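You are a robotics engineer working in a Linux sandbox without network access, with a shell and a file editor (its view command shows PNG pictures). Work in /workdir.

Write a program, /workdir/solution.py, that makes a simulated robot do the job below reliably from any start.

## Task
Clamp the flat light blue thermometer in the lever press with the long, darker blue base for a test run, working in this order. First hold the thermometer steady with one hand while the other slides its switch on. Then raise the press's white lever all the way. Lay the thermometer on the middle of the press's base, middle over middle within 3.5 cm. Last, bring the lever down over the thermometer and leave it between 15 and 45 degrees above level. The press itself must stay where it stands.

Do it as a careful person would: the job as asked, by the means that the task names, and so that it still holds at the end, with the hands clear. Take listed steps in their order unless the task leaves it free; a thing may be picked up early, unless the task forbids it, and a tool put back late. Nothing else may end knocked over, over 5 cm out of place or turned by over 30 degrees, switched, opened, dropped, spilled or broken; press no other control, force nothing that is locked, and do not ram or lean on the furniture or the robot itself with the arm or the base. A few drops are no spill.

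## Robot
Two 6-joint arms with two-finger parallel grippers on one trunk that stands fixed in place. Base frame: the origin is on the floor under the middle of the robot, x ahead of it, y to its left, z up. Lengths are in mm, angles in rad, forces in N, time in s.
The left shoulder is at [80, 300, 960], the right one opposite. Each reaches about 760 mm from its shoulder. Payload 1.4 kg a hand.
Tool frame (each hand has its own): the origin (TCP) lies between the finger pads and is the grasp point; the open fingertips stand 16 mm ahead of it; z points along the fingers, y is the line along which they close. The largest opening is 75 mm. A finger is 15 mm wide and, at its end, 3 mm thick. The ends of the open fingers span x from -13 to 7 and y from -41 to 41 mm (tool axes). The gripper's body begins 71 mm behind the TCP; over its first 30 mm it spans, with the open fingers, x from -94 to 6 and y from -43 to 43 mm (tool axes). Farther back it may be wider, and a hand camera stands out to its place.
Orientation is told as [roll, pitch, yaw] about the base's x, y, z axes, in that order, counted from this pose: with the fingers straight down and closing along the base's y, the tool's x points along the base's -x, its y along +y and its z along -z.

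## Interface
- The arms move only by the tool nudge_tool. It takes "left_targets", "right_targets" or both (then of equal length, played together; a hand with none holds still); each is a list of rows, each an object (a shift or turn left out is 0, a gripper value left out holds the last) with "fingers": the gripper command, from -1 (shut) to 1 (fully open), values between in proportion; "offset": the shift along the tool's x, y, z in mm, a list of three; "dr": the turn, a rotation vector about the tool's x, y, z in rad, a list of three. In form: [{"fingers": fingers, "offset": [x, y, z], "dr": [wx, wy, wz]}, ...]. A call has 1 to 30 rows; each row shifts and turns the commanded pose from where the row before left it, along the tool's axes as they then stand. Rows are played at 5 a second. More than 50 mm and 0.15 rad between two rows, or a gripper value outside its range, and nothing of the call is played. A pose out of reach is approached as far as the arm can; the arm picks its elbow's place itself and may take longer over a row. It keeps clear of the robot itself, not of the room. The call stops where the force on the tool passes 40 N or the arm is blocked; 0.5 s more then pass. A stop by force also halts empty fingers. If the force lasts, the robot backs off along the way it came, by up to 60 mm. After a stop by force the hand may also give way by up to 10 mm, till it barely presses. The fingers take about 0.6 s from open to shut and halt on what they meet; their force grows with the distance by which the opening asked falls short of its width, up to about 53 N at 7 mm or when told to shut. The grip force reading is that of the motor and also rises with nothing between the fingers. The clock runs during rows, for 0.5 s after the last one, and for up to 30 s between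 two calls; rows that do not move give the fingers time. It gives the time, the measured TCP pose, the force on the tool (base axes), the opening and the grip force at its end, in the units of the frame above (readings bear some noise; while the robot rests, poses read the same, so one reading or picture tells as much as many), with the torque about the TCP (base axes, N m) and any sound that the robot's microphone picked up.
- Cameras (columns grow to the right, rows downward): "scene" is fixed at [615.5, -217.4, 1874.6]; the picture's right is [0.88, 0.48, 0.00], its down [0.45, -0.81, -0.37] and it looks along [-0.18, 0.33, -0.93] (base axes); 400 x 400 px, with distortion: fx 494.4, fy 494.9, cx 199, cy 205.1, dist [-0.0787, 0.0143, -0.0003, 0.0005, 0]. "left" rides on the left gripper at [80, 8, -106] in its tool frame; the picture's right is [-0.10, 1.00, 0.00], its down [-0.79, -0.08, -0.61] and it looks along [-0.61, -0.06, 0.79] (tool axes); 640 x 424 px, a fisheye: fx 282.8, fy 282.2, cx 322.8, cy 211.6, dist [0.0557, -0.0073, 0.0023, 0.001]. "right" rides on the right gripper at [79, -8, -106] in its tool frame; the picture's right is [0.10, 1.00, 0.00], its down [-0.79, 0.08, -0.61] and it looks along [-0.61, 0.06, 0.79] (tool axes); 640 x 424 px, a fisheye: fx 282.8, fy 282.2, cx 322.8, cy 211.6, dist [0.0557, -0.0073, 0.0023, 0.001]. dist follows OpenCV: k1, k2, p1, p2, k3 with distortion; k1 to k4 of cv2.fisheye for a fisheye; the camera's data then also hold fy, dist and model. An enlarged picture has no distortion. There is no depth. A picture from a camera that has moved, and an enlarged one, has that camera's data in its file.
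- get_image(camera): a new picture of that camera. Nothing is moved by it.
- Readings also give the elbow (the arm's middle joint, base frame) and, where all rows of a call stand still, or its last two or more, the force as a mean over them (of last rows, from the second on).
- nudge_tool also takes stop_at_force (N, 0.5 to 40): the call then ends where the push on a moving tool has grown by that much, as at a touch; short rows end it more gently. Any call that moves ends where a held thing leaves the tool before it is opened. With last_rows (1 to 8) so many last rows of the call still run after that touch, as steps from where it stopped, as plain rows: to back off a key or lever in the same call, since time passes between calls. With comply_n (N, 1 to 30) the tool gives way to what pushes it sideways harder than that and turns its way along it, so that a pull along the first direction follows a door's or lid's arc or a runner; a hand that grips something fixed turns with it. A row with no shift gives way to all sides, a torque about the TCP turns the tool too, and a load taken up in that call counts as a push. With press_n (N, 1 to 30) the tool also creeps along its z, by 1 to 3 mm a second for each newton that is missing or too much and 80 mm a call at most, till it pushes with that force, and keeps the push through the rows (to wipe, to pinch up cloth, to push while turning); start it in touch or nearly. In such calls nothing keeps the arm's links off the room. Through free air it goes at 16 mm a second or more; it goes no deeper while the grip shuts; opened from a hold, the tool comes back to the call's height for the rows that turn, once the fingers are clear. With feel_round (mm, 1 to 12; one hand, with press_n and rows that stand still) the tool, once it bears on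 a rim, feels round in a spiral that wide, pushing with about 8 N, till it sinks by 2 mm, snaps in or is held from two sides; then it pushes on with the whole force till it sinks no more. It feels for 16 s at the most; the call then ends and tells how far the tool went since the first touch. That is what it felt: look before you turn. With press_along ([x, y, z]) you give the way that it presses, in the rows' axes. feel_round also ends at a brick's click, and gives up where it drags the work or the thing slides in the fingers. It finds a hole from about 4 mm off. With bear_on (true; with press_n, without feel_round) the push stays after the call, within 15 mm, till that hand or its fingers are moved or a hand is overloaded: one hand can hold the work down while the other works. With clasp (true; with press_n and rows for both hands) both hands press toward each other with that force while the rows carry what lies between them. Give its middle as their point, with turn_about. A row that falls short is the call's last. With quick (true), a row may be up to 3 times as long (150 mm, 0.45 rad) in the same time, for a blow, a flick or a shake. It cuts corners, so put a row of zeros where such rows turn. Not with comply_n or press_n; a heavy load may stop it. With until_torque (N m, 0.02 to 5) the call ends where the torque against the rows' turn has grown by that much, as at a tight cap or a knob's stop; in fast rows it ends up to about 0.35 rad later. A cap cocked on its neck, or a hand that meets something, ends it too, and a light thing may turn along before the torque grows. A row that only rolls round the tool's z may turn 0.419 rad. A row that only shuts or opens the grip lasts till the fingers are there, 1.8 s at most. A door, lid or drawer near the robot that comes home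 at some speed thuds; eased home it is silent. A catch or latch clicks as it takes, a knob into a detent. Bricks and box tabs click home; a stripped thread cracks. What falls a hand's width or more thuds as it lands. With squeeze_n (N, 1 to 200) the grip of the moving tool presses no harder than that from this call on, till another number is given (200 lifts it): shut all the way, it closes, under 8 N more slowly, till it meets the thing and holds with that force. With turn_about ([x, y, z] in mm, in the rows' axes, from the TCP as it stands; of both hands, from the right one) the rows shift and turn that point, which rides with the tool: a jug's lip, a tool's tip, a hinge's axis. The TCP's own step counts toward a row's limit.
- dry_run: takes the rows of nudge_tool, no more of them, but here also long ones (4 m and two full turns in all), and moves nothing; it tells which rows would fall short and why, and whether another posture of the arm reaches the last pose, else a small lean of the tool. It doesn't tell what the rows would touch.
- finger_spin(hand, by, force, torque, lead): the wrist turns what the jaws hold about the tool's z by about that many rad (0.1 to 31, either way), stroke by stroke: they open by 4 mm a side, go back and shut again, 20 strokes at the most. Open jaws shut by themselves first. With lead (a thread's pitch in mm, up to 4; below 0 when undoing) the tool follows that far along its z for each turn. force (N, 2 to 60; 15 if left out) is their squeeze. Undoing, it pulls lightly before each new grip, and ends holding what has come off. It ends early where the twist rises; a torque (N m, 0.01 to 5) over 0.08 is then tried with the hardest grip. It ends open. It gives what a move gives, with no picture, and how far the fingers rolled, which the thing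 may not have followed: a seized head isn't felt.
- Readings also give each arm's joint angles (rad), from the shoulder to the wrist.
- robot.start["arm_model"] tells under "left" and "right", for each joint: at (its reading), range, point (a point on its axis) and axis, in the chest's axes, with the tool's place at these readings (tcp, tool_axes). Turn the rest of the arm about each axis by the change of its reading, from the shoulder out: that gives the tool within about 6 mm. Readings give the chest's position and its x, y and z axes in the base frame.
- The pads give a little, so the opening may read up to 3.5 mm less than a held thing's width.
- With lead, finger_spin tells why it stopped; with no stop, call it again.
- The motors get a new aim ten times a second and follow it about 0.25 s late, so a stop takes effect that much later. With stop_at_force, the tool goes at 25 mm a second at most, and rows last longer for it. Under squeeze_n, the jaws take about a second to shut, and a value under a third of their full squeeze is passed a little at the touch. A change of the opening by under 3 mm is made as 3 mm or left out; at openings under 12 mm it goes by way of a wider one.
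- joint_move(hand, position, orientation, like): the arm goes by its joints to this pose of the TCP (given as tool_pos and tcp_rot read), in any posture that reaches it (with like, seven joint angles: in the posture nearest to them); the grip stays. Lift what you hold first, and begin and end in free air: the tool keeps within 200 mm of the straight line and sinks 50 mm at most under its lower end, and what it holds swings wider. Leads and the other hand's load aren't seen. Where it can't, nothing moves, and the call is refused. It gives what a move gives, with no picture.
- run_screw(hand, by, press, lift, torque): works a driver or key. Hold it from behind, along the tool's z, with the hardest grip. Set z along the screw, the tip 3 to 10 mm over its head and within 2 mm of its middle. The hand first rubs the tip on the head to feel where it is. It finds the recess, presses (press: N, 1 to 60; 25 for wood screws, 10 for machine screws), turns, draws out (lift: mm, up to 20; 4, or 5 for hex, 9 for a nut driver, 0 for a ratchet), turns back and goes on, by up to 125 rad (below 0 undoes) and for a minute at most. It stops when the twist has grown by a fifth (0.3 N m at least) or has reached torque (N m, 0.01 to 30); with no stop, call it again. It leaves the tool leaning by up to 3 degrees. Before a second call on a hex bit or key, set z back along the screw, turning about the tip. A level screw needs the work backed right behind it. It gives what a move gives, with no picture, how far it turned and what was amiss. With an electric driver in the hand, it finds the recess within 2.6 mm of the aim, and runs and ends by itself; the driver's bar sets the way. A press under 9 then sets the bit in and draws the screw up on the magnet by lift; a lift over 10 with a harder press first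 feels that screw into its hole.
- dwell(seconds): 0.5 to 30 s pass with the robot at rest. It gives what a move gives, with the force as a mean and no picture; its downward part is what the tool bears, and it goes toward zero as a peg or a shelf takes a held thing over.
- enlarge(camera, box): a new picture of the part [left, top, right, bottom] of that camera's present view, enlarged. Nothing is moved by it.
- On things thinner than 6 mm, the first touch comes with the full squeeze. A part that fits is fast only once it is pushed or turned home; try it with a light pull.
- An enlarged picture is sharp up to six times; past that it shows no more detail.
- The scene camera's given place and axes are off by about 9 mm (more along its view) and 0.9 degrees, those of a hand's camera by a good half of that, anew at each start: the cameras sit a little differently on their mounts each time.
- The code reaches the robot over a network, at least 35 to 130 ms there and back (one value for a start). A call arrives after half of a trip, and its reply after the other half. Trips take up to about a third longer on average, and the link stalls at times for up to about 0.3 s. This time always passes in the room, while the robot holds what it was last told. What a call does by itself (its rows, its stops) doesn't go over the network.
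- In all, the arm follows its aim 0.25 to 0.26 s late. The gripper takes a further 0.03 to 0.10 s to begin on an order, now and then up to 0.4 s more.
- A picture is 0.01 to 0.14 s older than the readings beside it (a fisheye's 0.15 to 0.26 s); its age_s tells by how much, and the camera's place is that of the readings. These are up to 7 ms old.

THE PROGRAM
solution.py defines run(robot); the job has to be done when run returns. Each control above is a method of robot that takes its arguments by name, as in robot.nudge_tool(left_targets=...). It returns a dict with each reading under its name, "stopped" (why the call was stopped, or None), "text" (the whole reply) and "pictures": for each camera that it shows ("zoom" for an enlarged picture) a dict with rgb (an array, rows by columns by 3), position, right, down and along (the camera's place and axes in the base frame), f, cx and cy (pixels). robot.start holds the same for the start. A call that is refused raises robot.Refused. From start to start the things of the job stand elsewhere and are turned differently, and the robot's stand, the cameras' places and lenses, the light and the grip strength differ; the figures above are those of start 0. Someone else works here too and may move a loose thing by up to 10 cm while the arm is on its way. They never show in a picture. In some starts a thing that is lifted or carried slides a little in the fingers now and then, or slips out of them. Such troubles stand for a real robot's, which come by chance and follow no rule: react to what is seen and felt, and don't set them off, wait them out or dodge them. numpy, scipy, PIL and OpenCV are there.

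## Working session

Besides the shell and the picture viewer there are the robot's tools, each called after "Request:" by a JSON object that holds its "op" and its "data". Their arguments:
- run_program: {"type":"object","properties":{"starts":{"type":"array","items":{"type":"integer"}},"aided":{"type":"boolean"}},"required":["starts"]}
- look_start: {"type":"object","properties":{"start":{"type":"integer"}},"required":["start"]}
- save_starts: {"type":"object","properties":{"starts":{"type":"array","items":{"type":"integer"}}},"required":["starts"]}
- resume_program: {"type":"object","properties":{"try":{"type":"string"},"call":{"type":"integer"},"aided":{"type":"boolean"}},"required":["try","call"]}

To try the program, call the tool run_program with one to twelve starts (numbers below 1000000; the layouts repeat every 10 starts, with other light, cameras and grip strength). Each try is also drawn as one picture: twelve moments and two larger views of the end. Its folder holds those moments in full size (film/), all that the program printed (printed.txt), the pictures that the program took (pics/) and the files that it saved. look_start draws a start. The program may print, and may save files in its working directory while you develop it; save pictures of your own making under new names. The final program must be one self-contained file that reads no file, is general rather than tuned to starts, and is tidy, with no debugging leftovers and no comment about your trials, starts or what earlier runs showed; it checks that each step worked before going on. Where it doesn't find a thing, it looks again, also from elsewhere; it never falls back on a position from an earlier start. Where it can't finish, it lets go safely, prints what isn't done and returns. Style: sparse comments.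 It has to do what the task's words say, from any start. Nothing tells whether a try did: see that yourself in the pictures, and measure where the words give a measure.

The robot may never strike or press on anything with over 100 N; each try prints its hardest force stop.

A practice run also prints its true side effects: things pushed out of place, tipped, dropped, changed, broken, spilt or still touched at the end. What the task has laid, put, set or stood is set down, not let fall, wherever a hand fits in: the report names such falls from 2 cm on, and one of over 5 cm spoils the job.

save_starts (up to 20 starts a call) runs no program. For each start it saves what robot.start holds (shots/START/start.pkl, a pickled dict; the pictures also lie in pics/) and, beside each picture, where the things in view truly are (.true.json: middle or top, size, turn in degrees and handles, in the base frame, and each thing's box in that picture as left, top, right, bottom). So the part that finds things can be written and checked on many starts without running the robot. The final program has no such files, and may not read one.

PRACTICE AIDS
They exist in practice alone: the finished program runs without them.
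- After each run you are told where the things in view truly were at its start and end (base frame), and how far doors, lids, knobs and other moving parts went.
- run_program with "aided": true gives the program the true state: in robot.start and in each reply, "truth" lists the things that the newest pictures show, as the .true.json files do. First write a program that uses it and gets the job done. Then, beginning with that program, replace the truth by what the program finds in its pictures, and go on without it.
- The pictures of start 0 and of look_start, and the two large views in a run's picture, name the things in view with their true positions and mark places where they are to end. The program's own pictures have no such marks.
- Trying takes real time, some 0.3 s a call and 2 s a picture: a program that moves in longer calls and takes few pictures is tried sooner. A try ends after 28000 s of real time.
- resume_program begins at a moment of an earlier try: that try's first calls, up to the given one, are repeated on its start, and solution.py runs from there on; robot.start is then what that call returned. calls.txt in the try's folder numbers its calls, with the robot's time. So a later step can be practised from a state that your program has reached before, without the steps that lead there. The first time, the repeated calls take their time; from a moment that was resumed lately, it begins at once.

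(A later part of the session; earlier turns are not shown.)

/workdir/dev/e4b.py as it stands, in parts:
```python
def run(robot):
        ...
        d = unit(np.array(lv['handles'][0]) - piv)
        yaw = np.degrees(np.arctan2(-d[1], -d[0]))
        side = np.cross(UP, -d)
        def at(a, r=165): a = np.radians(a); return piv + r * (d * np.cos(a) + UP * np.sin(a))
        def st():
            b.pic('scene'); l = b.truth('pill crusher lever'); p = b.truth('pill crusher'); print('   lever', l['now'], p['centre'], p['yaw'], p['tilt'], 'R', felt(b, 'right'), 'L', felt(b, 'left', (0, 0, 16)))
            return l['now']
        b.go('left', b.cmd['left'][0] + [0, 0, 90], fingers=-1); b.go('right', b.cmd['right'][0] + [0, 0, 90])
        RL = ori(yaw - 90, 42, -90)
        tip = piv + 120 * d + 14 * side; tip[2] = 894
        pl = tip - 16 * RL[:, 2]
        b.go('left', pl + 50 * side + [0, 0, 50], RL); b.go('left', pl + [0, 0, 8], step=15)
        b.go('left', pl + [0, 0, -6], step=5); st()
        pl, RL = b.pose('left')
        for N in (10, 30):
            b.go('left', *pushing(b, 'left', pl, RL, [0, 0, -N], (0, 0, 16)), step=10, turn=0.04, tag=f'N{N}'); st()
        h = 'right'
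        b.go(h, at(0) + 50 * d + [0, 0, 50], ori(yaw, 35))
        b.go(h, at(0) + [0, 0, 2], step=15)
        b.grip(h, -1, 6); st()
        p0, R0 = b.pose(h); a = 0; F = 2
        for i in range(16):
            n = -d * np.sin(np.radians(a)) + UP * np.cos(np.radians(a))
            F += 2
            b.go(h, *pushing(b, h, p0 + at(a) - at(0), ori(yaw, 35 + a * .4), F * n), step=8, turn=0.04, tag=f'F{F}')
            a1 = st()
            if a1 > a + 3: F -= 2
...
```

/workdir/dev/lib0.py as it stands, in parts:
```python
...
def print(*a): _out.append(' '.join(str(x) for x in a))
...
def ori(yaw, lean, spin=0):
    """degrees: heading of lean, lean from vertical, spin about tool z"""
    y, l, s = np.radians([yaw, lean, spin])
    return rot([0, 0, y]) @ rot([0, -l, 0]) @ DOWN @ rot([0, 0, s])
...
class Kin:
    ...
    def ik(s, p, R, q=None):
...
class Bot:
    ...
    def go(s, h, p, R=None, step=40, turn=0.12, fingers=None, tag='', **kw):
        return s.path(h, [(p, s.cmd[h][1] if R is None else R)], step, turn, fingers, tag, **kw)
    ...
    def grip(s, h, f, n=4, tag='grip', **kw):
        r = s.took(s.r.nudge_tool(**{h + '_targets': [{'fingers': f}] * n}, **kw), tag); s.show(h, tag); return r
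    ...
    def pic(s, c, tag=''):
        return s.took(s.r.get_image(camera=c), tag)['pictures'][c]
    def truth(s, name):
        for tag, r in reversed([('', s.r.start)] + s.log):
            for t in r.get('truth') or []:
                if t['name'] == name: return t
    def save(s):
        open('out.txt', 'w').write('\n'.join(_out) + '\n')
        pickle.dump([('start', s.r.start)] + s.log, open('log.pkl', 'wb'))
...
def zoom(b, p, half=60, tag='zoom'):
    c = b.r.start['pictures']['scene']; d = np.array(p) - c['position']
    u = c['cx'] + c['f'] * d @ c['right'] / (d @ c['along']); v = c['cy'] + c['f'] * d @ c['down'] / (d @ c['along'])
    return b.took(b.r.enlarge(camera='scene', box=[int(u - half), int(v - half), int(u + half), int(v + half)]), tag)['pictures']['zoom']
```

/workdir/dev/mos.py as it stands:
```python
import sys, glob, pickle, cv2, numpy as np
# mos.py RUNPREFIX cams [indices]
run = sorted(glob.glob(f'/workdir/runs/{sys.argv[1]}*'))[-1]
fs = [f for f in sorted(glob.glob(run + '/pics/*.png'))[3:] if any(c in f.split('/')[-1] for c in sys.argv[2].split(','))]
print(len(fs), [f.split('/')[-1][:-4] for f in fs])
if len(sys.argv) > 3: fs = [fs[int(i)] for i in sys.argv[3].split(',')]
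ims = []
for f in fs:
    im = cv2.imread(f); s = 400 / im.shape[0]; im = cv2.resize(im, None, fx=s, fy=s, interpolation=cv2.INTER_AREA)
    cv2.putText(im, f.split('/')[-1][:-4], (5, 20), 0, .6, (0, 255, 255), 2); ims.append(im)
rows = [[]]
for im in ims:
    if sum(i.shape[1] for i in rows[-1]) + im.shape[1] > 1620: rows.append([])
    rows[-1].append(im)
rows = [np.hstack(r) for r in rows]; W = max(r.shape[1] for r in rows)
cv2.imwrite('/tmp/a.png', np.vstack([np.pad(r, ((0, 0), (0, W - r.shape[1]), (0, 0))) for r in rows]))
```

```bash
cd /workdir/dev; python3 - <<'EOF'
s=open('e4b.py').read()
s=s.replace("for N in (10, 30)","for N in (10, 23)").replace("ori(yaw - 90, 42, -90)","ori(yaw - 90, 40, -90)").replace("ori(yaw, 35","ori(yaw, 27").replace("pl + [0, 0, -6], step=5","pl + 8 * side + [0, 0, -2], step=5").replace("F = 2\n","F = 4\n").replace("pl + [0, 0, 8]","pl + [0, 0, 18]").replace("at(0) + [0, 0, 2]","at(0) + [0, 0, 6]").replace("a > 8","a > 5")
open('e4b.py','w').write(s)
EOF
cat lib0.py e4b.py > ../solution.py
```

```text
(no output)
```

Request:
{"op": "run_program", "data": {"starts": [19,29,39,49], "aided": true}}

```text
start 19: the program ran to its end; ended at 32 s after 37 calls; force stops 0; side effects: pill press is still touched; pill press lever is still touched; picture: runs/009_start19/film.png
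truly, at the start (base frame, mm): bath thermometer middle [445.0, -59.0, 891.0], turned -90.0 degrees; bath thermometer switch middle [410.0, -53.0, 907.0], slid to 0.0 (shut 0.0, open 13.0); pill crusher lever middle [483.0, 103.0, 926.0], turned to -0.0 degrees (shut 0.0, open 80.0); pill crusher middle [480.0, 98.0, 910.0], turned 57.0 degrees; press-on nail holder middle [628.0, 230.0, 894.0], turned -90.0 degrees; brush cup middle [498.0, -580.0, 928.0], turned 0.0 degrees; heated hair brush switch middle [648.0, -321.0, 916.0], slid to -0.0 (shut 0.0, open 13.0); heat mat middle [648.0, -230.0, 881.0], turned -90.0 degrees; heated hair brush middle [648.0, -230.0, 901.0], turned -90.0 degrees; nail lamp start button middle [643.0, 365.0, 968.0], slid to -0.0 (shut 0.0, open 3.0); comb middle [633.0, -500.0, 883.0], turned -90.0 degrees; press-on nail holder middle [683.0, 230.0, 894.0], turned -90.0 degrees; nail lamp middle [673.0, 410.0, 922.0], turned -90.0 degrees; left vanity bench cupboard door middle [387.0, 330.0, 495.0], turned to 0.0 degrees (shut 0.0, open 94.0); powder brush middle [470.0, -700.0, 888.0], turned 0.0 degrees; nail polish bottle middle [646.0, 565.0, 905.0], turned -63.0 degrees
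truly, at the end (base frame, mm): bath thermometer middle [445.0, -59.0, 891.0], turned -90.0 degrees; bath thermometer switch middle [410.0, -53.0, 907.0], slid to 0.0 (shut 0.0, open 13.0); pill crusher lever middle [485.0, 104.0, 934.0], turned to 5.9 degrees (shut 0.0, open 80.0); pill crusher middle [482.0, 99.0, 910.0], turned 58.0 degrees; press-on nail holder middle [628.0, 230.0, 894.0], turned -90.0 degrees; press-on nail holder middle [683.0, 230.0, 894.0], turned -90.0 degrees; heated hair brush middle [648.0, -230.0, 901.0], turned -90.0 degrees; powder compact lid middle [753.0, -20.0, 895.0], turned to -0.0 degrees (shut 0.0, open 125.0); powder compact middle [753.0, -20.0, 885.0], turned -82.0 degrees; heat mat middle [648.0, -230.0, 881.0], turned -90.0 degrees; make-up mirror switch middle [830.0, 136.0, 908.0], slid to 0.0 (shut 0.0, open 13.0); nail lamp middle [673.0, 410.0, 922.0], turned -90.0 degrees; heated hair brush switch middle [648.0, -321.0, 916.0], slid to -0.0 (shut 0.0, open 13.0); brush washer start button middle [813.0, -125.0, 903.0], slid to -0.0 (shut 0.0, open 3.0); make-up mirror middle [878.0, 130.0, 988.0], turned -90.0 degrees
truly, parts that move: bath thermometer switch slides from 0 (shut) to 13 (open) mm: 0 at the start, 0 to 0 on the way, 0 at the end; pill crusher lever turns from 0 (shut) to 80 (open) degrees: -0 at the start, -0 to 5.9 on the way, 5.9 at the end; heated hair brush switch slides from 0 (shut) to 13 (open) mm: -0 at the start, -0 to -0 on the way, -0 at the end; nail lamp start button slides from 0 (shut) to 3 (open) mm: -0 at the start, -0 to -0 on the way, -0 at the end; left vanity bench cupboard door turns from 0 (shut) to 94 (open) degrees: 0 at the start, 0 to 0 on the way, 0 at the end; right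 vanity bench cupboard door turns from 0 (shut) to 94 (open) degrees: 0 at the start, 0 to 0 on the way, 0 at the end; powder compact lid turns from 0 (shut) to 125 (open) degrees: -0 at the start, -0 to -0 on the way, -0 at the end; make-up mirror switch slides from 0 (shut) to 13 (open) mm: 0 at the start, 0 to 0 on the way, 0 at the end

start 29: the program ran to its end; ended at 35 s after 39 calls; force stops 0; side effects: pill press is still touched; pill press lever is still touched; picture: runs/009_start29/film.png
truly, at the start (base frame, mm): bath thermometer middle [445.0, -59.0, 891.0], turned -90.0 degrees; bath thermometer switch middle [410.0, -53.0, 907.0], slid to 0.0 (shut 0.0, open 13.0); pill crusher lever middle [483.0, 103.0, 926.0], turned to -0.0 degrees (shut 0.0, open 80.0); pill crusher middle [480.0, 98.0, 910.0], turned 57.0 degrees; press-on nail holder middle [628.0, 230.0, 894.0], turned -90.0 degrees; heated hair brush switch middle [648.0, -321.0, 916.0], slid to -0.0 (shut 0.0, open 13.0); brush cup middle [498.0, -580.0, 928.0], turned 0.0 degrees; heat mat middle [648.0, -230.0, 881.0], turned -90.0 degrees; heated hair brush middle [648.0, -230.0, 901.0], turned -90.0 degrees; nail lamp start button middle [643.0, 365.0, 968.0], slid to -0.0 (shut 0.0, open 3.0); press-on nail holder middle [683.0, 230.0, 894.0], turned -90.0 degrees; comb middle [633.0, -500.0, 883.0], turned -90.0 degrees; nail lamp middle [673.0, 410.0, 922.0], turned -90.0 degrees; left vanity bench cupboard door middle [387.0, 330.0, 495.0], turned to 0.0 degrees (shut 0.0, open 94.0); powder brush middle [470.0, -700.0, 888.0], turned 0.0 degrees; nail polish bottle middle [646.0, 565.0, 905.0], turned -63.0 degrees
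truly, at the end (base frame, mm): bath thermometer middle [445.0, -59.0, 891.0], turned -90.0 degrees; bath thermometer switch middle [410.0, -53.0, 907.0], slid to 0.0 (shut 0.0, open 13.0); pill crusher lever middle [488.0, 108.0, 939.0], turned to 9.4 degrees (shut 0.0, open 80.0); pill crusher middle [485.0, 103.0, 910.0], turned 59.0 degrees; press-on nail holder middle [628.0, 230.0, 894.0], turned -90.0 degrees; press-on nail holder middle [683.0, 230.0, 894.0], turned -90.0 degrees; heated hair brush middle [648.0, -230.0, 901.0], turned -90.0 degrees; powder compact lid middle [753.0, -20.0, 895.0], turned to -0.0 degrees (shut 0.0, open 125.0); powder compact middle [753.0, -20.0, 885.0], turned -82.0 degrees; heat mat middle [648.0, -230.0, 881.0], turned -90.0 degrees; nail lamp start button middle [643.0, 365.0, 968.0], slid to -0.0 (shut 0.0, open 3.0); make-up mirror switch middle [830.0, 136.0, 908.0], slid to 0.0 (shut 0.0, open 13.0); nail lamp middle [673.0, 410.0, 922.0], turned -90.0 degrees; heated hair brush switch middle [648.0, -321.0, 916.0], slid to -0.0 (shut 0.0, open 13.0); brush washer start button middle [813.0, -125.0, 903.0], slid to -0.0 (shut 0.0, open 3.0); felt bit middle [748.0, -260.0, 893.0], turned to -0.0 degrees (shut 0.0, open 360.0)
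truly, parts that move: bath thermometer switch slides from 0 (shut) to 13 (open) mm: 0 at the start, 0 to 0 on the way, 0 at the end; pill crusher lever turns from 0 (shut) to 80 (open) degrees: -0 at the start, -0 to 9.4 on the way, 9.4 at the end; heated hair brush switch slides from 0 (shut) to 13 (open) mm: -0 at the start, -0 to -0 on the way, -0 at the end; nail lamp start button slides from 0 (shut) to 3 (open) mm: -0 at the start, -0 to -0 on the way, -0 at the end; left vanity bench cupboard door turns from 0 (shut) to 94 (open) degrees: 0 at the start, 0 to 0 on the way, 0 at the end; right vanity bench cupboard door turns from 0 (shut) to 94 (open) degrees: 0 at the start, 0 to 0 on the way, 0 at the end; powder compact lid turns from 0 (shut) to 125 (open) degrees: -0 at the start, -0 to -0 on the way, -0 at the end; make-up mirror switch slides from 0 (shut) to 13 (open) mm: 0 at the start, 0 to 0 on the way, 0 at the end

start 39: the program ran to its end; ended at 32 s after 37 calls; force stops 0; side effects: pill press is still touched; pill press lever is still touched; picture: runs/009_start39/film.png
truly, at the start (base frame, mm): bath thermometer middle [445.0, -59.0, 891.0], turned -90.0 degrees; bath thermometer switch middle [410.0, -53.0, 907.0], slid to 0.0 (shut 0.0, open 13.0); pill crusher lever middle [483.0, 103.0, 926.0], turned to -0.0 degrees (shut 0.0, open 80.0); pill crusher middle [480.0, 98.0, 910.0], turned 57.0 degrees; press-on nail holder middle [628.0, 230.0, 894.0], turned -90.0 degrees; brush cup middle [498.0, -580.0, 928.0], turned 0.0 degrees; heated hair brush switch middle [648.0, -321.0, 916.0], slid to -0.0 (shut 0.0, open 13.0); heat mat middle [648.0, -230.0, 881.0], turned -90.0 degrees; nail lamp start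 button middle [643.0, 365.0, 968.0], slid to -0.0 (shut 0.0, open 3.0); heated hair brush middle [648.0, -230.0, 901.0], turned -90.0 degrees; comb middle [633.0, -500.0, 883.0], turned -90.0 degrees; press-on nail holder middle [683.0, 230.0, 894.0], turned -90.0 degrees; nail lamp middle [673.0, 410.0, 922.0], turned -90.0 degrees; left vanity bench cupboard door middle [387.0, 330.0, 495.0], turned to 0.0 degrees (shut 0.0, open 94.0); powder brush middle [470.0, -700.0, 888.0], turned 0.0 degrees; nail polish bottle middle [646.0, 565.0, 905.0], turned -63.0 degrees
truly, at the end (base frame, mm): bath thermometer middle [445.0, -59.0, 891.0], turned -90.0 degrees; bath thermometer switch middle [410.0, -53.0, 907.0], slid to 0.0 (shut 0.0, open 13.0); pill crusher lever middle [486.0, 104.0, 933.0], turned to 5.1 degrees (shut 0.0, open 80.0); pill crusher middle [483.0, 99.0, 910.0], turned 58.0 degrees; press-on nail holder middle [628.0, 230.0, 894.0], turned -90.0 degrees; press-on nail holder middle [683.0, 230.0, 894.0], turned -90.0 degrees; heated hair brush middle [648.0, -230.0, 901.0], turned -90.0 degrees; powder compact lid middle [753.0, -20.0, 895.0], turned to -0.0 degrees (shut 0.0, open 125.0); powder compact middle [753.0, -20.0, 885.0], turned -82.0 degrees; heat mat middle [648.0, -230.0, 881.0], turned -90.0 degrees; nail lamp start button middle [643.0, 365.0, 968.0], slid to -0.0 (shut 0.0, open 3.0); make-up mirror switch middle [830.0, 136.0, 908.0], slid to 0.0 (shut 0.0, open 13.0); nail lamp middle [673.0, 410.0, 922.0], turned -90.0 degrees; heated hair brush switch middle [648.0, -321.0, 916.0], slid to -0.0 (shut 0.0, open 13.0); brush washer start button middle [813.0, -125.0, 903.0], slid to -0.0 (shut 0.0, open 3.0); make-up mirror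 middle [878.0, 130.0, 988.0], turned -90.0 degrees
truly, parts that move: bath thermometer switch slides from 0 (shut) to 13 (open) mm: 0 at the start, 0 to 0 on the way, 0 at the end; pill crusher lever turns from 0 (shut) to 80 (open) degrees: -0 at the start, -0 to 5.1 on the way, 5.1 at the end; heated hair brush switch slides from 0 (shut) to 13 (open) mm: -0 at the start, -0 to -0 on the way, -0 at the end; nail lamp start button slides from 0 (shut) to 3 (open) mm: -0 at the start, -0 to -0 on the way, -0 at the end; left vanity bench cupboard door turns from 0 (shut) to 94 (open) degrees: 0 at the start, 0 to 0 on the way, 0 at the end; right vanity bench cupboard door turns from 0 (shut) to 94 (open) degrees: 0 at the start, 0 to 0 on the way, 0 at the end; powder compact lid turns from 0 (shut) to 125 (open) degrees: -0 at the start, -0 to -0 on the way, -0 at the end; make-up mirror switch slides from 0 (shut) to 13 (open) mm: 0 at the start, 0 to 0 on the way, 0 at the end

start 49: the program ran to its end; ended at 34 s after 39 calls; force stops 0; side effects: pill press is still touched; pill press lever is still touched; picture: runs/009_start49/film.png
truly, at the start (base frame, mm): bath thermometer middle [445.0, -59.0, 891.0], turned -90.0 degrees; bath thermometer switch middle [410.0, -53.0, 907.0], slid to 0.0 (shut 0.0, open 13.0); pill crusher lever middle [483.0, 103.0, 926.0], turned to -0.0 degrees (shut 0.0, open 80.0); pill crusher middle [480.0, 98.0, 910.0], turned 57.0 degrees; press-on nail holder middle [628.0, 230.0, 894.0], turned -90.0 degrees; brush cup middle [498.0, -580.0, 928.0], turned 0.0 degrees; heated hair brush switch middle [648.0, -321.0, 916.0], slid to -0.0 (shut 0.0, open 13.0); heat mat middle [648.0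, -230.0, 881.0], turned -90.0 degrees; heated hair brush middle [648.0, -230.0, 901.0], turned -90.0 degrees; nail lamp start button middle [643.0, 365.0, 968.0], slid to -0.0 (shut 0.0, open 3.0); comb middle [633.0, -500.0, 883.0], turned -90.0 degrees; press-on nail holder middle [683.0, 230.0, 894.0], turned -90.0 degrees; nail lamp middle [673.0, 410.0, 922.0], turned -90.0 degrees; left vanity bench cupboard door middle [387.0, 330.0, 495.0], turned to 0.0 degrees (shut 0.0, open 94.0); powder brush middle [470.0, -700.0, 888.0], turned 0.0 degrees; nail polish bottle middle [646.0, 565.0, 905.0], turned -63.0 degrees
truly, at the end (base frame, mm): bath thermometer middle [445.0, -59.0, 891.0], turned -90.0 degrees; bath thermometer switch middle [410.0, -53.0, 907.0], slid to 0.0 (shut 0.0, open 13.0); pill crusher lever middle [487.0, 108.0, 937.0], turned to 7.4 degrees (shut 0.0, open 80.0); pill crusher middle [484.0, 103.0, 911.0], turned 58.0 degrees; press-on nail holder middle [628.0, 230.0, 894.0], turned -90.0 degrees; press-on nail holder middle [683.0, 230.0, 894.0], turned -90.0 degrees; heated hair brush middle [648.0, -230.0, 901.0], turned -90.0 degrees; powder compact lid middle [753.0, -20.0, 895.0], turned to -0.0 degrees (shut 0.0, open 125.0); powder compact middle [753.0, -20.0, 885.0], turned -82.0 degrees; heat mat middle [648.0, -230.0, 881.0], turned -90.0 degrees; make-up mirror switch middle [830.0, 136.0, 908.0], slid to 0.0 (shut 0.0, open 13.0); nail lamp middle [673.0, 410.0, 922.0], turned -90.0 degrees; heated hair brush switch middle [648.0, -321.0, 916.0], slid to -0.0 (shut 0.0, open 13.0); brush washer start button middle [813.0, -125.0, 903.0], slid to -0.0 (shut 0.0, open 3.0); make-up mirror middle [878.0, 130.0, 988.0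], turned -90.0 degrees
truly, parts that move: bath thermometer switch slides from 0 (shut) to 13 (open) mm: 0 at the start, 0 to 0 on the way, 0 at the end; pill crusher lever turns from 0 (shut) to 80 (open) degrees: -0 at the start, -0 to 7.4 on the way, 7.4 at the end; heated hair brush switch slides from 0 (shut) to 13 (open) mm: -0 at the start, -0 to -0 on the way, -0 at the end; nail lamp start button slides from 0 (shut) to 3 (open) mm: -0 at the start, -0 to -0 on the way, -0 at the end; left vanity bench cupboard door turns from 0 (shut) to 94 (open) degrees: 0 at the start, 0 to 0 on the way, 0 at the end; right vanity bench cupboard door turns from 0 (shut) to 94 (open) degrees: 0 at the start, 0 to 0 on the way, 0 at the end; powder compact lid turns from 0 (shut) to 125 (open) degrees: -0 at the start, -0 to -0 on the way, -0 at the end; make-up mirror switch slides from 0 (shut) to 13 (open) mm: 0 at the start, 0 to 0 on the way, 0 at the end
```

```bash
cd /workdir/runs/; for d in $(ls -d * | tail -4); do echo $d; grep -c stopped $d/out.txt; grep '   lever' $d/out.txt | tail -3; done
```

```text
009_start19
0
   lever 0.6 [481.0, 97.0, 910.0] 58.0 0 R [ 0.3  0.7 19.7] L [ -2.    2.  -19.6]
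   lever 1.5 [482.0, 98.0, 910.0] 58.0 0 R [ 0.2  1.1 21.2] L [ -2.    1.9 -19.6]
   lever 5.9 [482.0, 99.0, 910.0] 58.0 0 R [ 0.2  1.8 20.4] L [ -2.2   1.7 -19.4]
009_start29
0
   lever 0.6 [482.0, 97.0, 910.0] 58.0 0 R [-0.   0.6 21.6] L [ -2.2   2.1 -19.5]
   lever 3.0 [483.0, 99.0, 910.0] 58.0 0 R [-0.2  0.9 22. ] L [ -2.2   1.8 -19.7]
   lever 9.4 [485.0, 103.0, 910.0] 59.0 0 R [-0.1  1.9 20.9] L [ -2.1   1.1 -20.1]
009_start39
0
   lever 0.3 [481.0, 97.0, 910.0] 57.0 0 R [ 0.4  0.3 20. ] L [ -2.3   2.3 -19.4]
   lever 0.9 [482.0, 98.0, 910.0] 58.0 0 R [ 0.5  0.6 21.5] L [ -2.3   2.3 -19.3]
   lever 5.1 [483.0, 99.0, 910.0] 58.0 0 R [ 0.4  1.4 20.4] L [ -2.6   2.2 -19. ]
009_start49
0
   lever 0.7 [481.0, 98.0, 910.0] 58.0 0 R [ 0.6  0.8 21.6] L [ -1.8   1.6 -20.2]
   lever 2.4 [482.0, 100.0, 911.0] 58.0 0 R [ 0.2  0.9 22. ] L [ -1.8   1.3 -20.3]
   lever 7.4 [484.0, 103.0, 911.0] 58.0 0 R [-0.   1.5 21.9] L [ -1.8   0.9 -20.3]
```

```bash
cd /workdir/runs/; for d in 009_start19 009_start49; do echo $d; grep ' r F\| r grip' $d/out.txt | cut -c1-130; done; python3 - <<'EOF'
import pickle,numpy as np
for d in ('006_start9','009_start19'):
    L=pickle.load(open(d+'/log.pkl','rb'))
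    for t,r in L:
        if t.startswith('F') and int(t[1:])>13: print(d,t,r['right_joint angles'],r['right_ft_torque'])
EOF
```

```text
009_start19
  19.1 r grip       p[429.2  33.4 939.6] e[-7.   2.1  3.6] a[0.7 1.  1.2] F[1.4 1.2 2.5] g21.6 54.6 
  20.8 r F6         p[428.3  35.5 942.1] e[-11.5  -8.3 -26.1] a[-3.2  4.6  1.2] F[ 3.2  1.8 -2.5] g21.6 55.1 
  21.8 r F8         p[428.4  35.3 942.4] e[-14.6 -11.7 -35.8] a[-4.5  5.9  1.1] F[-2.3 -2.6 -7.9] g21.6 54.9 
  22.9 r F10        p[428.8  35.  943.3] e[-17.3 -15.  -45. ] a[-5.9  7.1  0.9] F[ 3.8  3.  -4.8] g21.6 55.0 
  23.9 r F12        p[429.3  34.7 944.1] e[-19.6 -18.2 -54.6] a[-7.2  8.3  0.8] F[ 3.7  3.3 -7.2] g21.6 54.8 
  25.0 r F14        p[429.4  34.8 945.5] e[-22.3 -20.9 -64.2] a[-8.6  9.4  0.5] F[11.2  9.9 -6.3] g21.6 55.2 
  26.1 r F16        p[430.1  34.3 945.3] e[-24.1 -23.9 -75.1] a[-10.1  10.8   0.4] F[ -5.7  -4.4 -15.2] g21.6 55.1 
  27.1 r F18        p[430.2  34.6 946.6] e[-26.2 -26.  -84.8] a[-11.3  12.    0.4] F[  7.1   5.4 -10.7] g21.6 55.5 
  28.2 r F20        p[430.6  34.5 947.5] e[-28.  -28.5 -95.6] a[-12.7  13.3   0.2] F[  9.4   8.6 -11.3] g21.6 54.6 
  29.2 r F22        p[430.8  34.4 948.5] e[ -29.8  -30.8 -106.5] a[-14.3  14.5  -0.1] F[  1.5   1.  -17.3] g21.6 54.6 
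  30.3 r F24        p[431.6  34.2 952.2] e[ -30.9  -33.3 -116.1] a[-15.8  15.7  -0.6] F[  0.9   1.6 -18. ] g21.4 54.6 
  31.6 r F26        p[433.9  35.5 966.1] e[ -30.9  -35.4 -119.7] a[-16.8  16.1  -1. ] F[  4.4   4.2 -15.9] g21.6 54.9 
009_start49
  19.7 r grip       p[428.7  34.  937. ] e[-7.5  2.7  1. ] a[0.3 1.3 0.8] F[-3.3 -1.1 -0.8] g21.5 55.3 
  21.3 r F6         p[427.6  36.1 939.6] e[-11.8  -8.4 -26. ] a[-3.3  4.6  0.6] F[ 6.2  4.7 -1.5] g21.5 55.3 
  22.4 r F8         p[427.6  35.9 940.7] e[-15.1 -11.8 -34.9] a[-4.7  5.7  0.4] F[10.1  7.9 -3.4] g21.5 55.3 
  23.4 r F10        p[428.   36.1 941.3] e[-17.8 -14.7 -44.4] a[-5.8  6.9  0.3] F[ 9.3  8.2 -3.9] g21.5 54.6 
  24.5 r F12        p[428.2  35.9 941.5] e[-20.5 -17.8 -54.6] a[-7.2  8.2  0.3] F[ 0.7  0.2 -9.4] g21.5 54.8 
  25.6 r F14        p[428.2  35.8 941.8] e[-23.3 -20.8 -65.3] a[-8.6  9.6  0.2] F[ -9.8  -9.4 -15.3] g21.5 55.0 
  26.7 r F16        p[429.3  35.1 942.9] e[-24.7 -24.1 -75. ] a[-9.9 10.9 -0. ] F[ -2.1  -1.7 -15.4] g21.5 54.9 
  27.7 r F18        p[429.9  35.  943.8] e[-26.4 -26.6 -85.1] a[-11.2  12.2  -0.1] F[  3.4   2.9 -12.2] g21.5 54.6 
  28.9 r F20        p[430.   34.9 944. ] e[-28.5 -29.1 -96.6] a[-12.7  13.6  -0.3] F[-12.1  -9.6 -23.3] g21.5 54.8 
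  29.9 r F22        p[430.6  35.1 946.6] e[ -29.8  -30.9 -105.4] a[-13.9  14.7  -0.5] F[  2.3   1.4 -17.4] g21.5 54.9 
  31.0 r F24        p[431.5  34.7 947.3] e[ -31.   -33.9 -118.6] a[-15.7  16.4  -0.7] F[ -4.9  -3.9 -21.6] g21.5 55.3 
  32.1 r F26        p[432.6  36.5 954.3] e[ -31.5  -34.  -124. ] a[-16.3  16.7  -0.9] F[  9.1   8.1 -16.8] g21.7 54.6 
  33.6 r F28        p[435.7  39.8 969.9] e[ -31.   -35.4 -131.8] a[-17.9  17.6  -1.2] F[  0.4   0.8 -18. ] g21.5 55.0 
006_start9 F14 [0.698, 0.51, 0.0, 1.412, 0.621, 1.4, -0.253] [-0.15, -0.11, 0.11]
006_start9 F16 [0.698, 0.51, 0.0, 1.412, 0.62, 1.401, -0.253] [-0.26, 0.0, 0.12]
006_start9 F18 [0.698, 0.508, 0.0, 1.41, 0.621, 1.403, -0.253] [-0.15, -0.19, 0.12]
006_start9 F20 [0.698, 0.49, 0.0, 1.408, 0.621, 1.407, -0.25] [-0.27, -0.01, 0.03]
006_start9 F22 [0.7, 0.456, 0.0, 1.405, 0.599, 1.405, -0.25] [-0.47, -0.09, -0.02]
006_start9 F22 [0.698, 0.415, 0.0, 1.395, 0.545, 1.384, -0.248] [-0.35, -0.14, -0.05]
006_start9 F22 [0.702, 0.394, 0.0, 1.361, 0.49, 1.36, -0.234] [-0.51, 0.02, 0.03]
006_start9 F22 [0.707, 0.401, 0.0, 1.306, 0.417, 1.337, -0.206] [-0.33, 0.12, 0.0]
006_start9 F22 [0.716, 0.447, 0.0, 1.218, 0.394, 1.328, -0.183] [-0.38, 0.01, -0.07]
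006_start9 F22 [0.724, 0.504, 0.0, 1.129, 0.387, 1.325, -0.168] [-0.3, -0.02, -0.06]
009_start19 F14 [0.714, 0.634, 0.0, 1.152, 0.89, 1.435, -0.257] [-0.36, 0.02, 0.1]
009_start19 F16 [0.712, 0.634, 0.0, 1.152, 0.89, 1.436, -0.258] [-0.08, -0.12, 0.1]
009_start19 F18 [0.712, 0.634, 0.0, 1.15, 0.89, 1.438, -0.258] [-0.28, 0.01, 0.09]
009_start19 F20 [0.712, 0.632, 0.0, 1.148, 0.89, 1.44, -0.258] [-0.36, 0.0, 0.08]
009_start19 F22 [0.716, 0.628, 0.0, 1.148, 0.89, 1.447, -0.257] [-0.22, -0.21, 0.08]
009_start19 F24 [0.716, 0.623, 0.0, 1.147, 0.89, 1.454, -0.253] [-0.28, -0.21, 0.03]
009_start19 F26 [0.716, 0.597, 0.0, 1.145, 0.883, 1.457, -0.253] [-0.32, 0.01, 0.04]
```

```bash
cd /workdir/dev; cat > e6.py <<'EOF'
def run(robot):
    b = Bot(robot)
    try:
        th = np.array(b.truth('bath thermometer')['centre']); pr = np.array(b.truth('pill crusher')['centre'])
        zoom(b, th, 34); zoom(b, pr, 62)
        for h in ('left', 'right'): b.go(h, b.cmd[h][0] + [0, 0, 110])
        for h, poses in (('right', [(th + [0, 0, 110], ori(0, 35)), (th + [0, 0, 60], ori(0, 35)), (th + [-40, 0, 110], ori(20, 25)), (th + [0, -20, 110], ori(20, 50, 60)), (th + [0, -20, 110], ori(20, 50, -70)),
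                                    (pr + [-20, -20, 110], ori(40, 50)), (pr + [-30, -30, 110], ori(40, 50, 80)), (pr + [-30, -30, 110], ori(40, 70, -80)), (pr + [-30, -30, 130], ori(10, 60, -30))]),
                         ('left', [(pr + [-20, 0, 110], ori(-30, 35)), (pr + [-20, 0, 110], ori(-30, 40, 80)), (pr + [-20, 0, 110], ori(-30, 40, -80)), (pr + [-20, 20, 110], ori(-30, 70, -80)), (pr + [-20, 20, 130], ori(-60, 55, 0)),
                                   (th + [-20, 20, 130], ori(-40, 55, 0)), (th + [-20, 20, 130], ori(-40, 55, 70))])):
            home = b.cmd[h]
            for p, R in poses:
                if b.kin[h].ik(p, R) is None: print('skip'); continue
                b.go(h, p, R); b.pic(h, 'view')
            b.grip(h, -1); b.pic(h, 'shut'); b.grip(h, 0); b.pic(h, 'half')
            b.go(h, *home)
    finally:
        b.save()
EOF
cat lib0.py e6.py > ../solution.py
```

```text
(no output)
```

Request:
{"op": "run_program", "data": {"starts": [12,107], "aided": true}}

```text
start 12: the program ran to its end; ended at 64 s after 46 calls; force stops 0; side effects: none; picture: runs/010_start12/film.png
truly, at the start (base frame, mm): bath thermometer middle [473.0, -78.0, 891.0], turned -90.0 degrees; bath thermometer switch middle [438.0, -72.0, 907.0], slid to 0.0 (shut 0.0, open 13.0); pill crusher lever middle [485.0, 167.0, 926.0], turned to -0.0 degrees (shut 0.0, open 80.0); pill crusher middle [489.0, 163.0, 910.0], turned 134.0 degrees; brush cup middle [498.0, -480.0, 928.0], turned 0.0 degrees; press-on nail holder middle [628.0, 330.0, 894.0], turned -90.0 degrees; powder brush middle [470.0, -600.0, 888.0], turned 0.0 degrees; comb middle [633.0, -400.0, 883.0], turned -90.0 degrees; heated hair brush switch middle [648.0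, -221.0, 916.0], slid to -0.0 (shut 0.0, open 13.0); powder brush middle [470.0, -635.0, 888.0], turned 0.0 degrees; press-on nail holder middle [683.0, 330.0, 894.0], turned -90.0 degrees; nail lamp start button middle [643.0, 465.0, 968.0], slid to -0.0 (shut 0.0, open 3.0); heat mat middle [648.0, -130.0, 881.0], turned -90.0 degrees; heated hair brush middle [648.0, -130.0, 901.0], turned -90.0 degrees; left vanity bench cupboard door middle [387.0, 430.0, 495.0], turned to 0.0 degrees (shut 0.0, open 94.0); nail lamp middle [673.0, 510.0, 922.0], turned -90.0 degrees
truly, at the end (base frame, mm): bath thermometer middle [518.0, -17.0, 891.0], turned -87.0 degrees; bath thermometer switch middle [483.0, -13.0, 907.0], slid to 0.0 (shut 0.0, open 13.0); pill crusher lever middle [485.0, 167.0, 926.0], turned to -0.0 degrees (shut 0.0, open 80.0); pill crusher middle [489.0, 163.0, 910.0], turned 134.0 degrees; brush cup middle [498.0, -480.0, 928.0], turned 0.0 degrees; press-on nail holder middle [628.0, 330.0, 894.0], turned -90.0 degrees; powder brush middle [470.0, -600.0, 888.0], turned 0.0 degrees; heated hair brush switch middle [648.0, -221.0, 916.0], slid to -0.0 (shut 0.0, open 13.0); comb middle [633.0, -400.0, 883.0], turned -90.0 degrees; nail lamp start button middle [643.0, 465.0, 968.0], slid to -0.0 (shut 0.0, open 3.0); powder brush middle [470.0, -635.0, 888.0], turned 0.0 degrees; press-on nail holder middle [683.0, 330.0, 894.0], turned -90.0 degrees; heat mat middle [648.0, -130.0, 881.0], turned -90.0 degrees; heated hair brush middle [648.0, -130.0, 901.0], turned -90.0 degrees; nail lamp middle [673.0, 510.0, 922.0], turned -90.0 degrees
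truly, parts that move: bath thermometer switch slides from 0 (shut) to 13 (open) mm: 0 at the start, 0 to 0 on the way, 0 at the end; pill crusher lever turns from 0 (shut) to 80 (open) degrees: -0 at the start, -0 to -0 on the way, -0 at the end; heated hair brush switch slides from 0 (shut) to 13 (open) mm: -0 at the start, -0 to -0 on the way, -0 at the end; nail lamp start button slides from 0 (shut) to 3 (open) mm: -0 at the start, -0 to -0 on the way, -0 at the end; left vanity bench cupboard door turns from 0 (shut) to 94 (open) degrees: 0 at the start, 0 to 0 on the way, 0 at the end; felt bit turns from 0 (shut) to 360 (open) degrees: -0 at the start, -0 to -0 on the way, -0 at the end; powder compact lid turns from 0 (shut) to 125 (open) degrees: -0 at the start, -0 to -0 on the way, -0 at the end; brush washer start button slides from 0 (shut) to 3 (open) mm: -0 at the start, -0 to -0 on the way, -0 at the end

start 107: the program ran to its end; ended at 63 s after 46 calls; force stops 0; side effects: none; picture: runs/010_start107/film.png
truly, at the start (base frame, mm): bath thermometer middle [545.0, -65.0, 891.0], turned -90.0 degrees; bath thermometer switch middle [510.0, -59.0, 907.0], slid to 0.0 (shut 0.0, open 13.0); pill crusher lever middle [519.0, 58.0, 926.0], turned to -0.0 degrees (shut 0.0, open 80.0); pill crusher middle [514.0, 56.0, 910.0], turned 22.0 degrees; brush cup middle [548.0, -530.0, 928.0], turned 0.0 degrees; press-on nail holder middle [678.0, 280.0, 894.0], turned -90.0 degrees; heated hair brush switch middle [698.0, -271.0, 916.0], slid to -0.0 (shut 0.0, open 13.0); powder brush middle [520.0, -650.0, 888.0], turned 0.0 degrees; comb middle [683.0, -450.0, 883.0], turned -90.0 degrees; heat mat middle [698.0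, -180.0, 881.0], turned -90.0 degrees; nail lamp start button middle [693.0, 415.0, 968.0], slid to -0.0 (shut 0.0, open 3.0); heated hair brush middle [698.0, -180.0, 901.0], turned -90.0 degrees; left vanity bench cupboard door middle [437.0, 380.0, 495.0], turned to 0.0 degrees (shut 0.0, open 94.0); powder brush middle [520.0, -685.0, 888.0], turned 0.0 degrees; press-on nail holder middle [733.0, 280.0, 894.0], turned -90.0 degrees
truly, at the end (base frame, mm): bath thermometer middle [486.0, -80.0, 891.0], turned -91.0 degrees; bath thermometer switch middle [451.0, -73.0, 907.0], slid to 0.0 (shut 0.0, open 13.0); pill crusher lever middle [519.0, 58.0, 926.0], turned to -0.0 degrees (shut 0.0, open 80.0); pill crusher middle [514.0, 56.0, 910.0], turned 22.0 degrees; brush cup middle [548.0, -530.0, 928.0], turned 0.0 degrees; press-on nail holder middle [678.0, 280.0, 894.0], turned -90.0 degrees; heated hair brush switch middle [698.0, -271.0, 916.0], slid to -0.0 (shut 0.0, open 13.0); nail lamp start button middle [693.0, 415.0, 968.0], slid to -0.0 (shut 0.0, open 3.0); powder brush middle [520.0, -650.0, 888.0], turned 0.0 degrees; comb middle [683.0, -450.0, 883.0], turned -90.0 degrees; heat mat middle [698.0, -180.0, 881.0], turned -90.0 degrees; heated hair brush middle [698.0, -180.0, 901.0], turned -90.0 degrees; powder brush middle [520.0, -685.0, 888.0], turned 0.0 degrees; press-on nail holder middle [733.0, 280.0, 894.0], turned -90.0 degrees
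truly, parts that move: bath thermometer switch slides from 0 (shut) to 13 (open) mm: 0 at the start, 0 to 0 on the way, 0 at the end; pill crusher lever turns from 0 (shut) to 80 (open) degrees: -0 at the start, -0 to -0 on the way, -0 at the end; heated hair brush switch slides from 0 (shut) to 13 (open) mm: -0 at the start, -0 to -0 on the way, -0 at the end; nail lamp start button slides from 0 (shut) to 3 (open) mm: -0 at the start, -0 to -0 on the way, -0 at the end; left vanity bench cupboard door turns from 0 (shut) to 94 (open) degrees: 0 at the start, 0 to 0 on the way, 0 at the end; powder compact lid turns from 0 (shut) to 125 (open) degrees: -0 at the start, -0 to -0 on the way, -0 at the end; brush washer start button slides from 0 (shut) to 3 (open) mm: -0 at the start, -0 to -0 on the way, -0 at the end; scrub disc turns from 0 (shut) to 360 (open) degrees: -0 at the start, -0 to -0 on the way, -0 at the end
```

```bash
cd /workdir/runs/; grep -c skip 010*/out.txt; python3 ../dev/mos.py 010_start12 zoom,left,right 0,1,2,3,5,7,8,13,14,18
```

```text
010_start107/out.txt:0
010_start12/out.txt:0
22 ['001_zoom', '002_zoom', '006_right', '009_right', '011_right', '013_right', '016_right', '018_right', '021_right', '024_right', '026_right', '028_right', '031_right', '034_left', '037_left', '040_left', '042_left', '045_left', '047_left', '049_left', '052_left', '054_left']
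```

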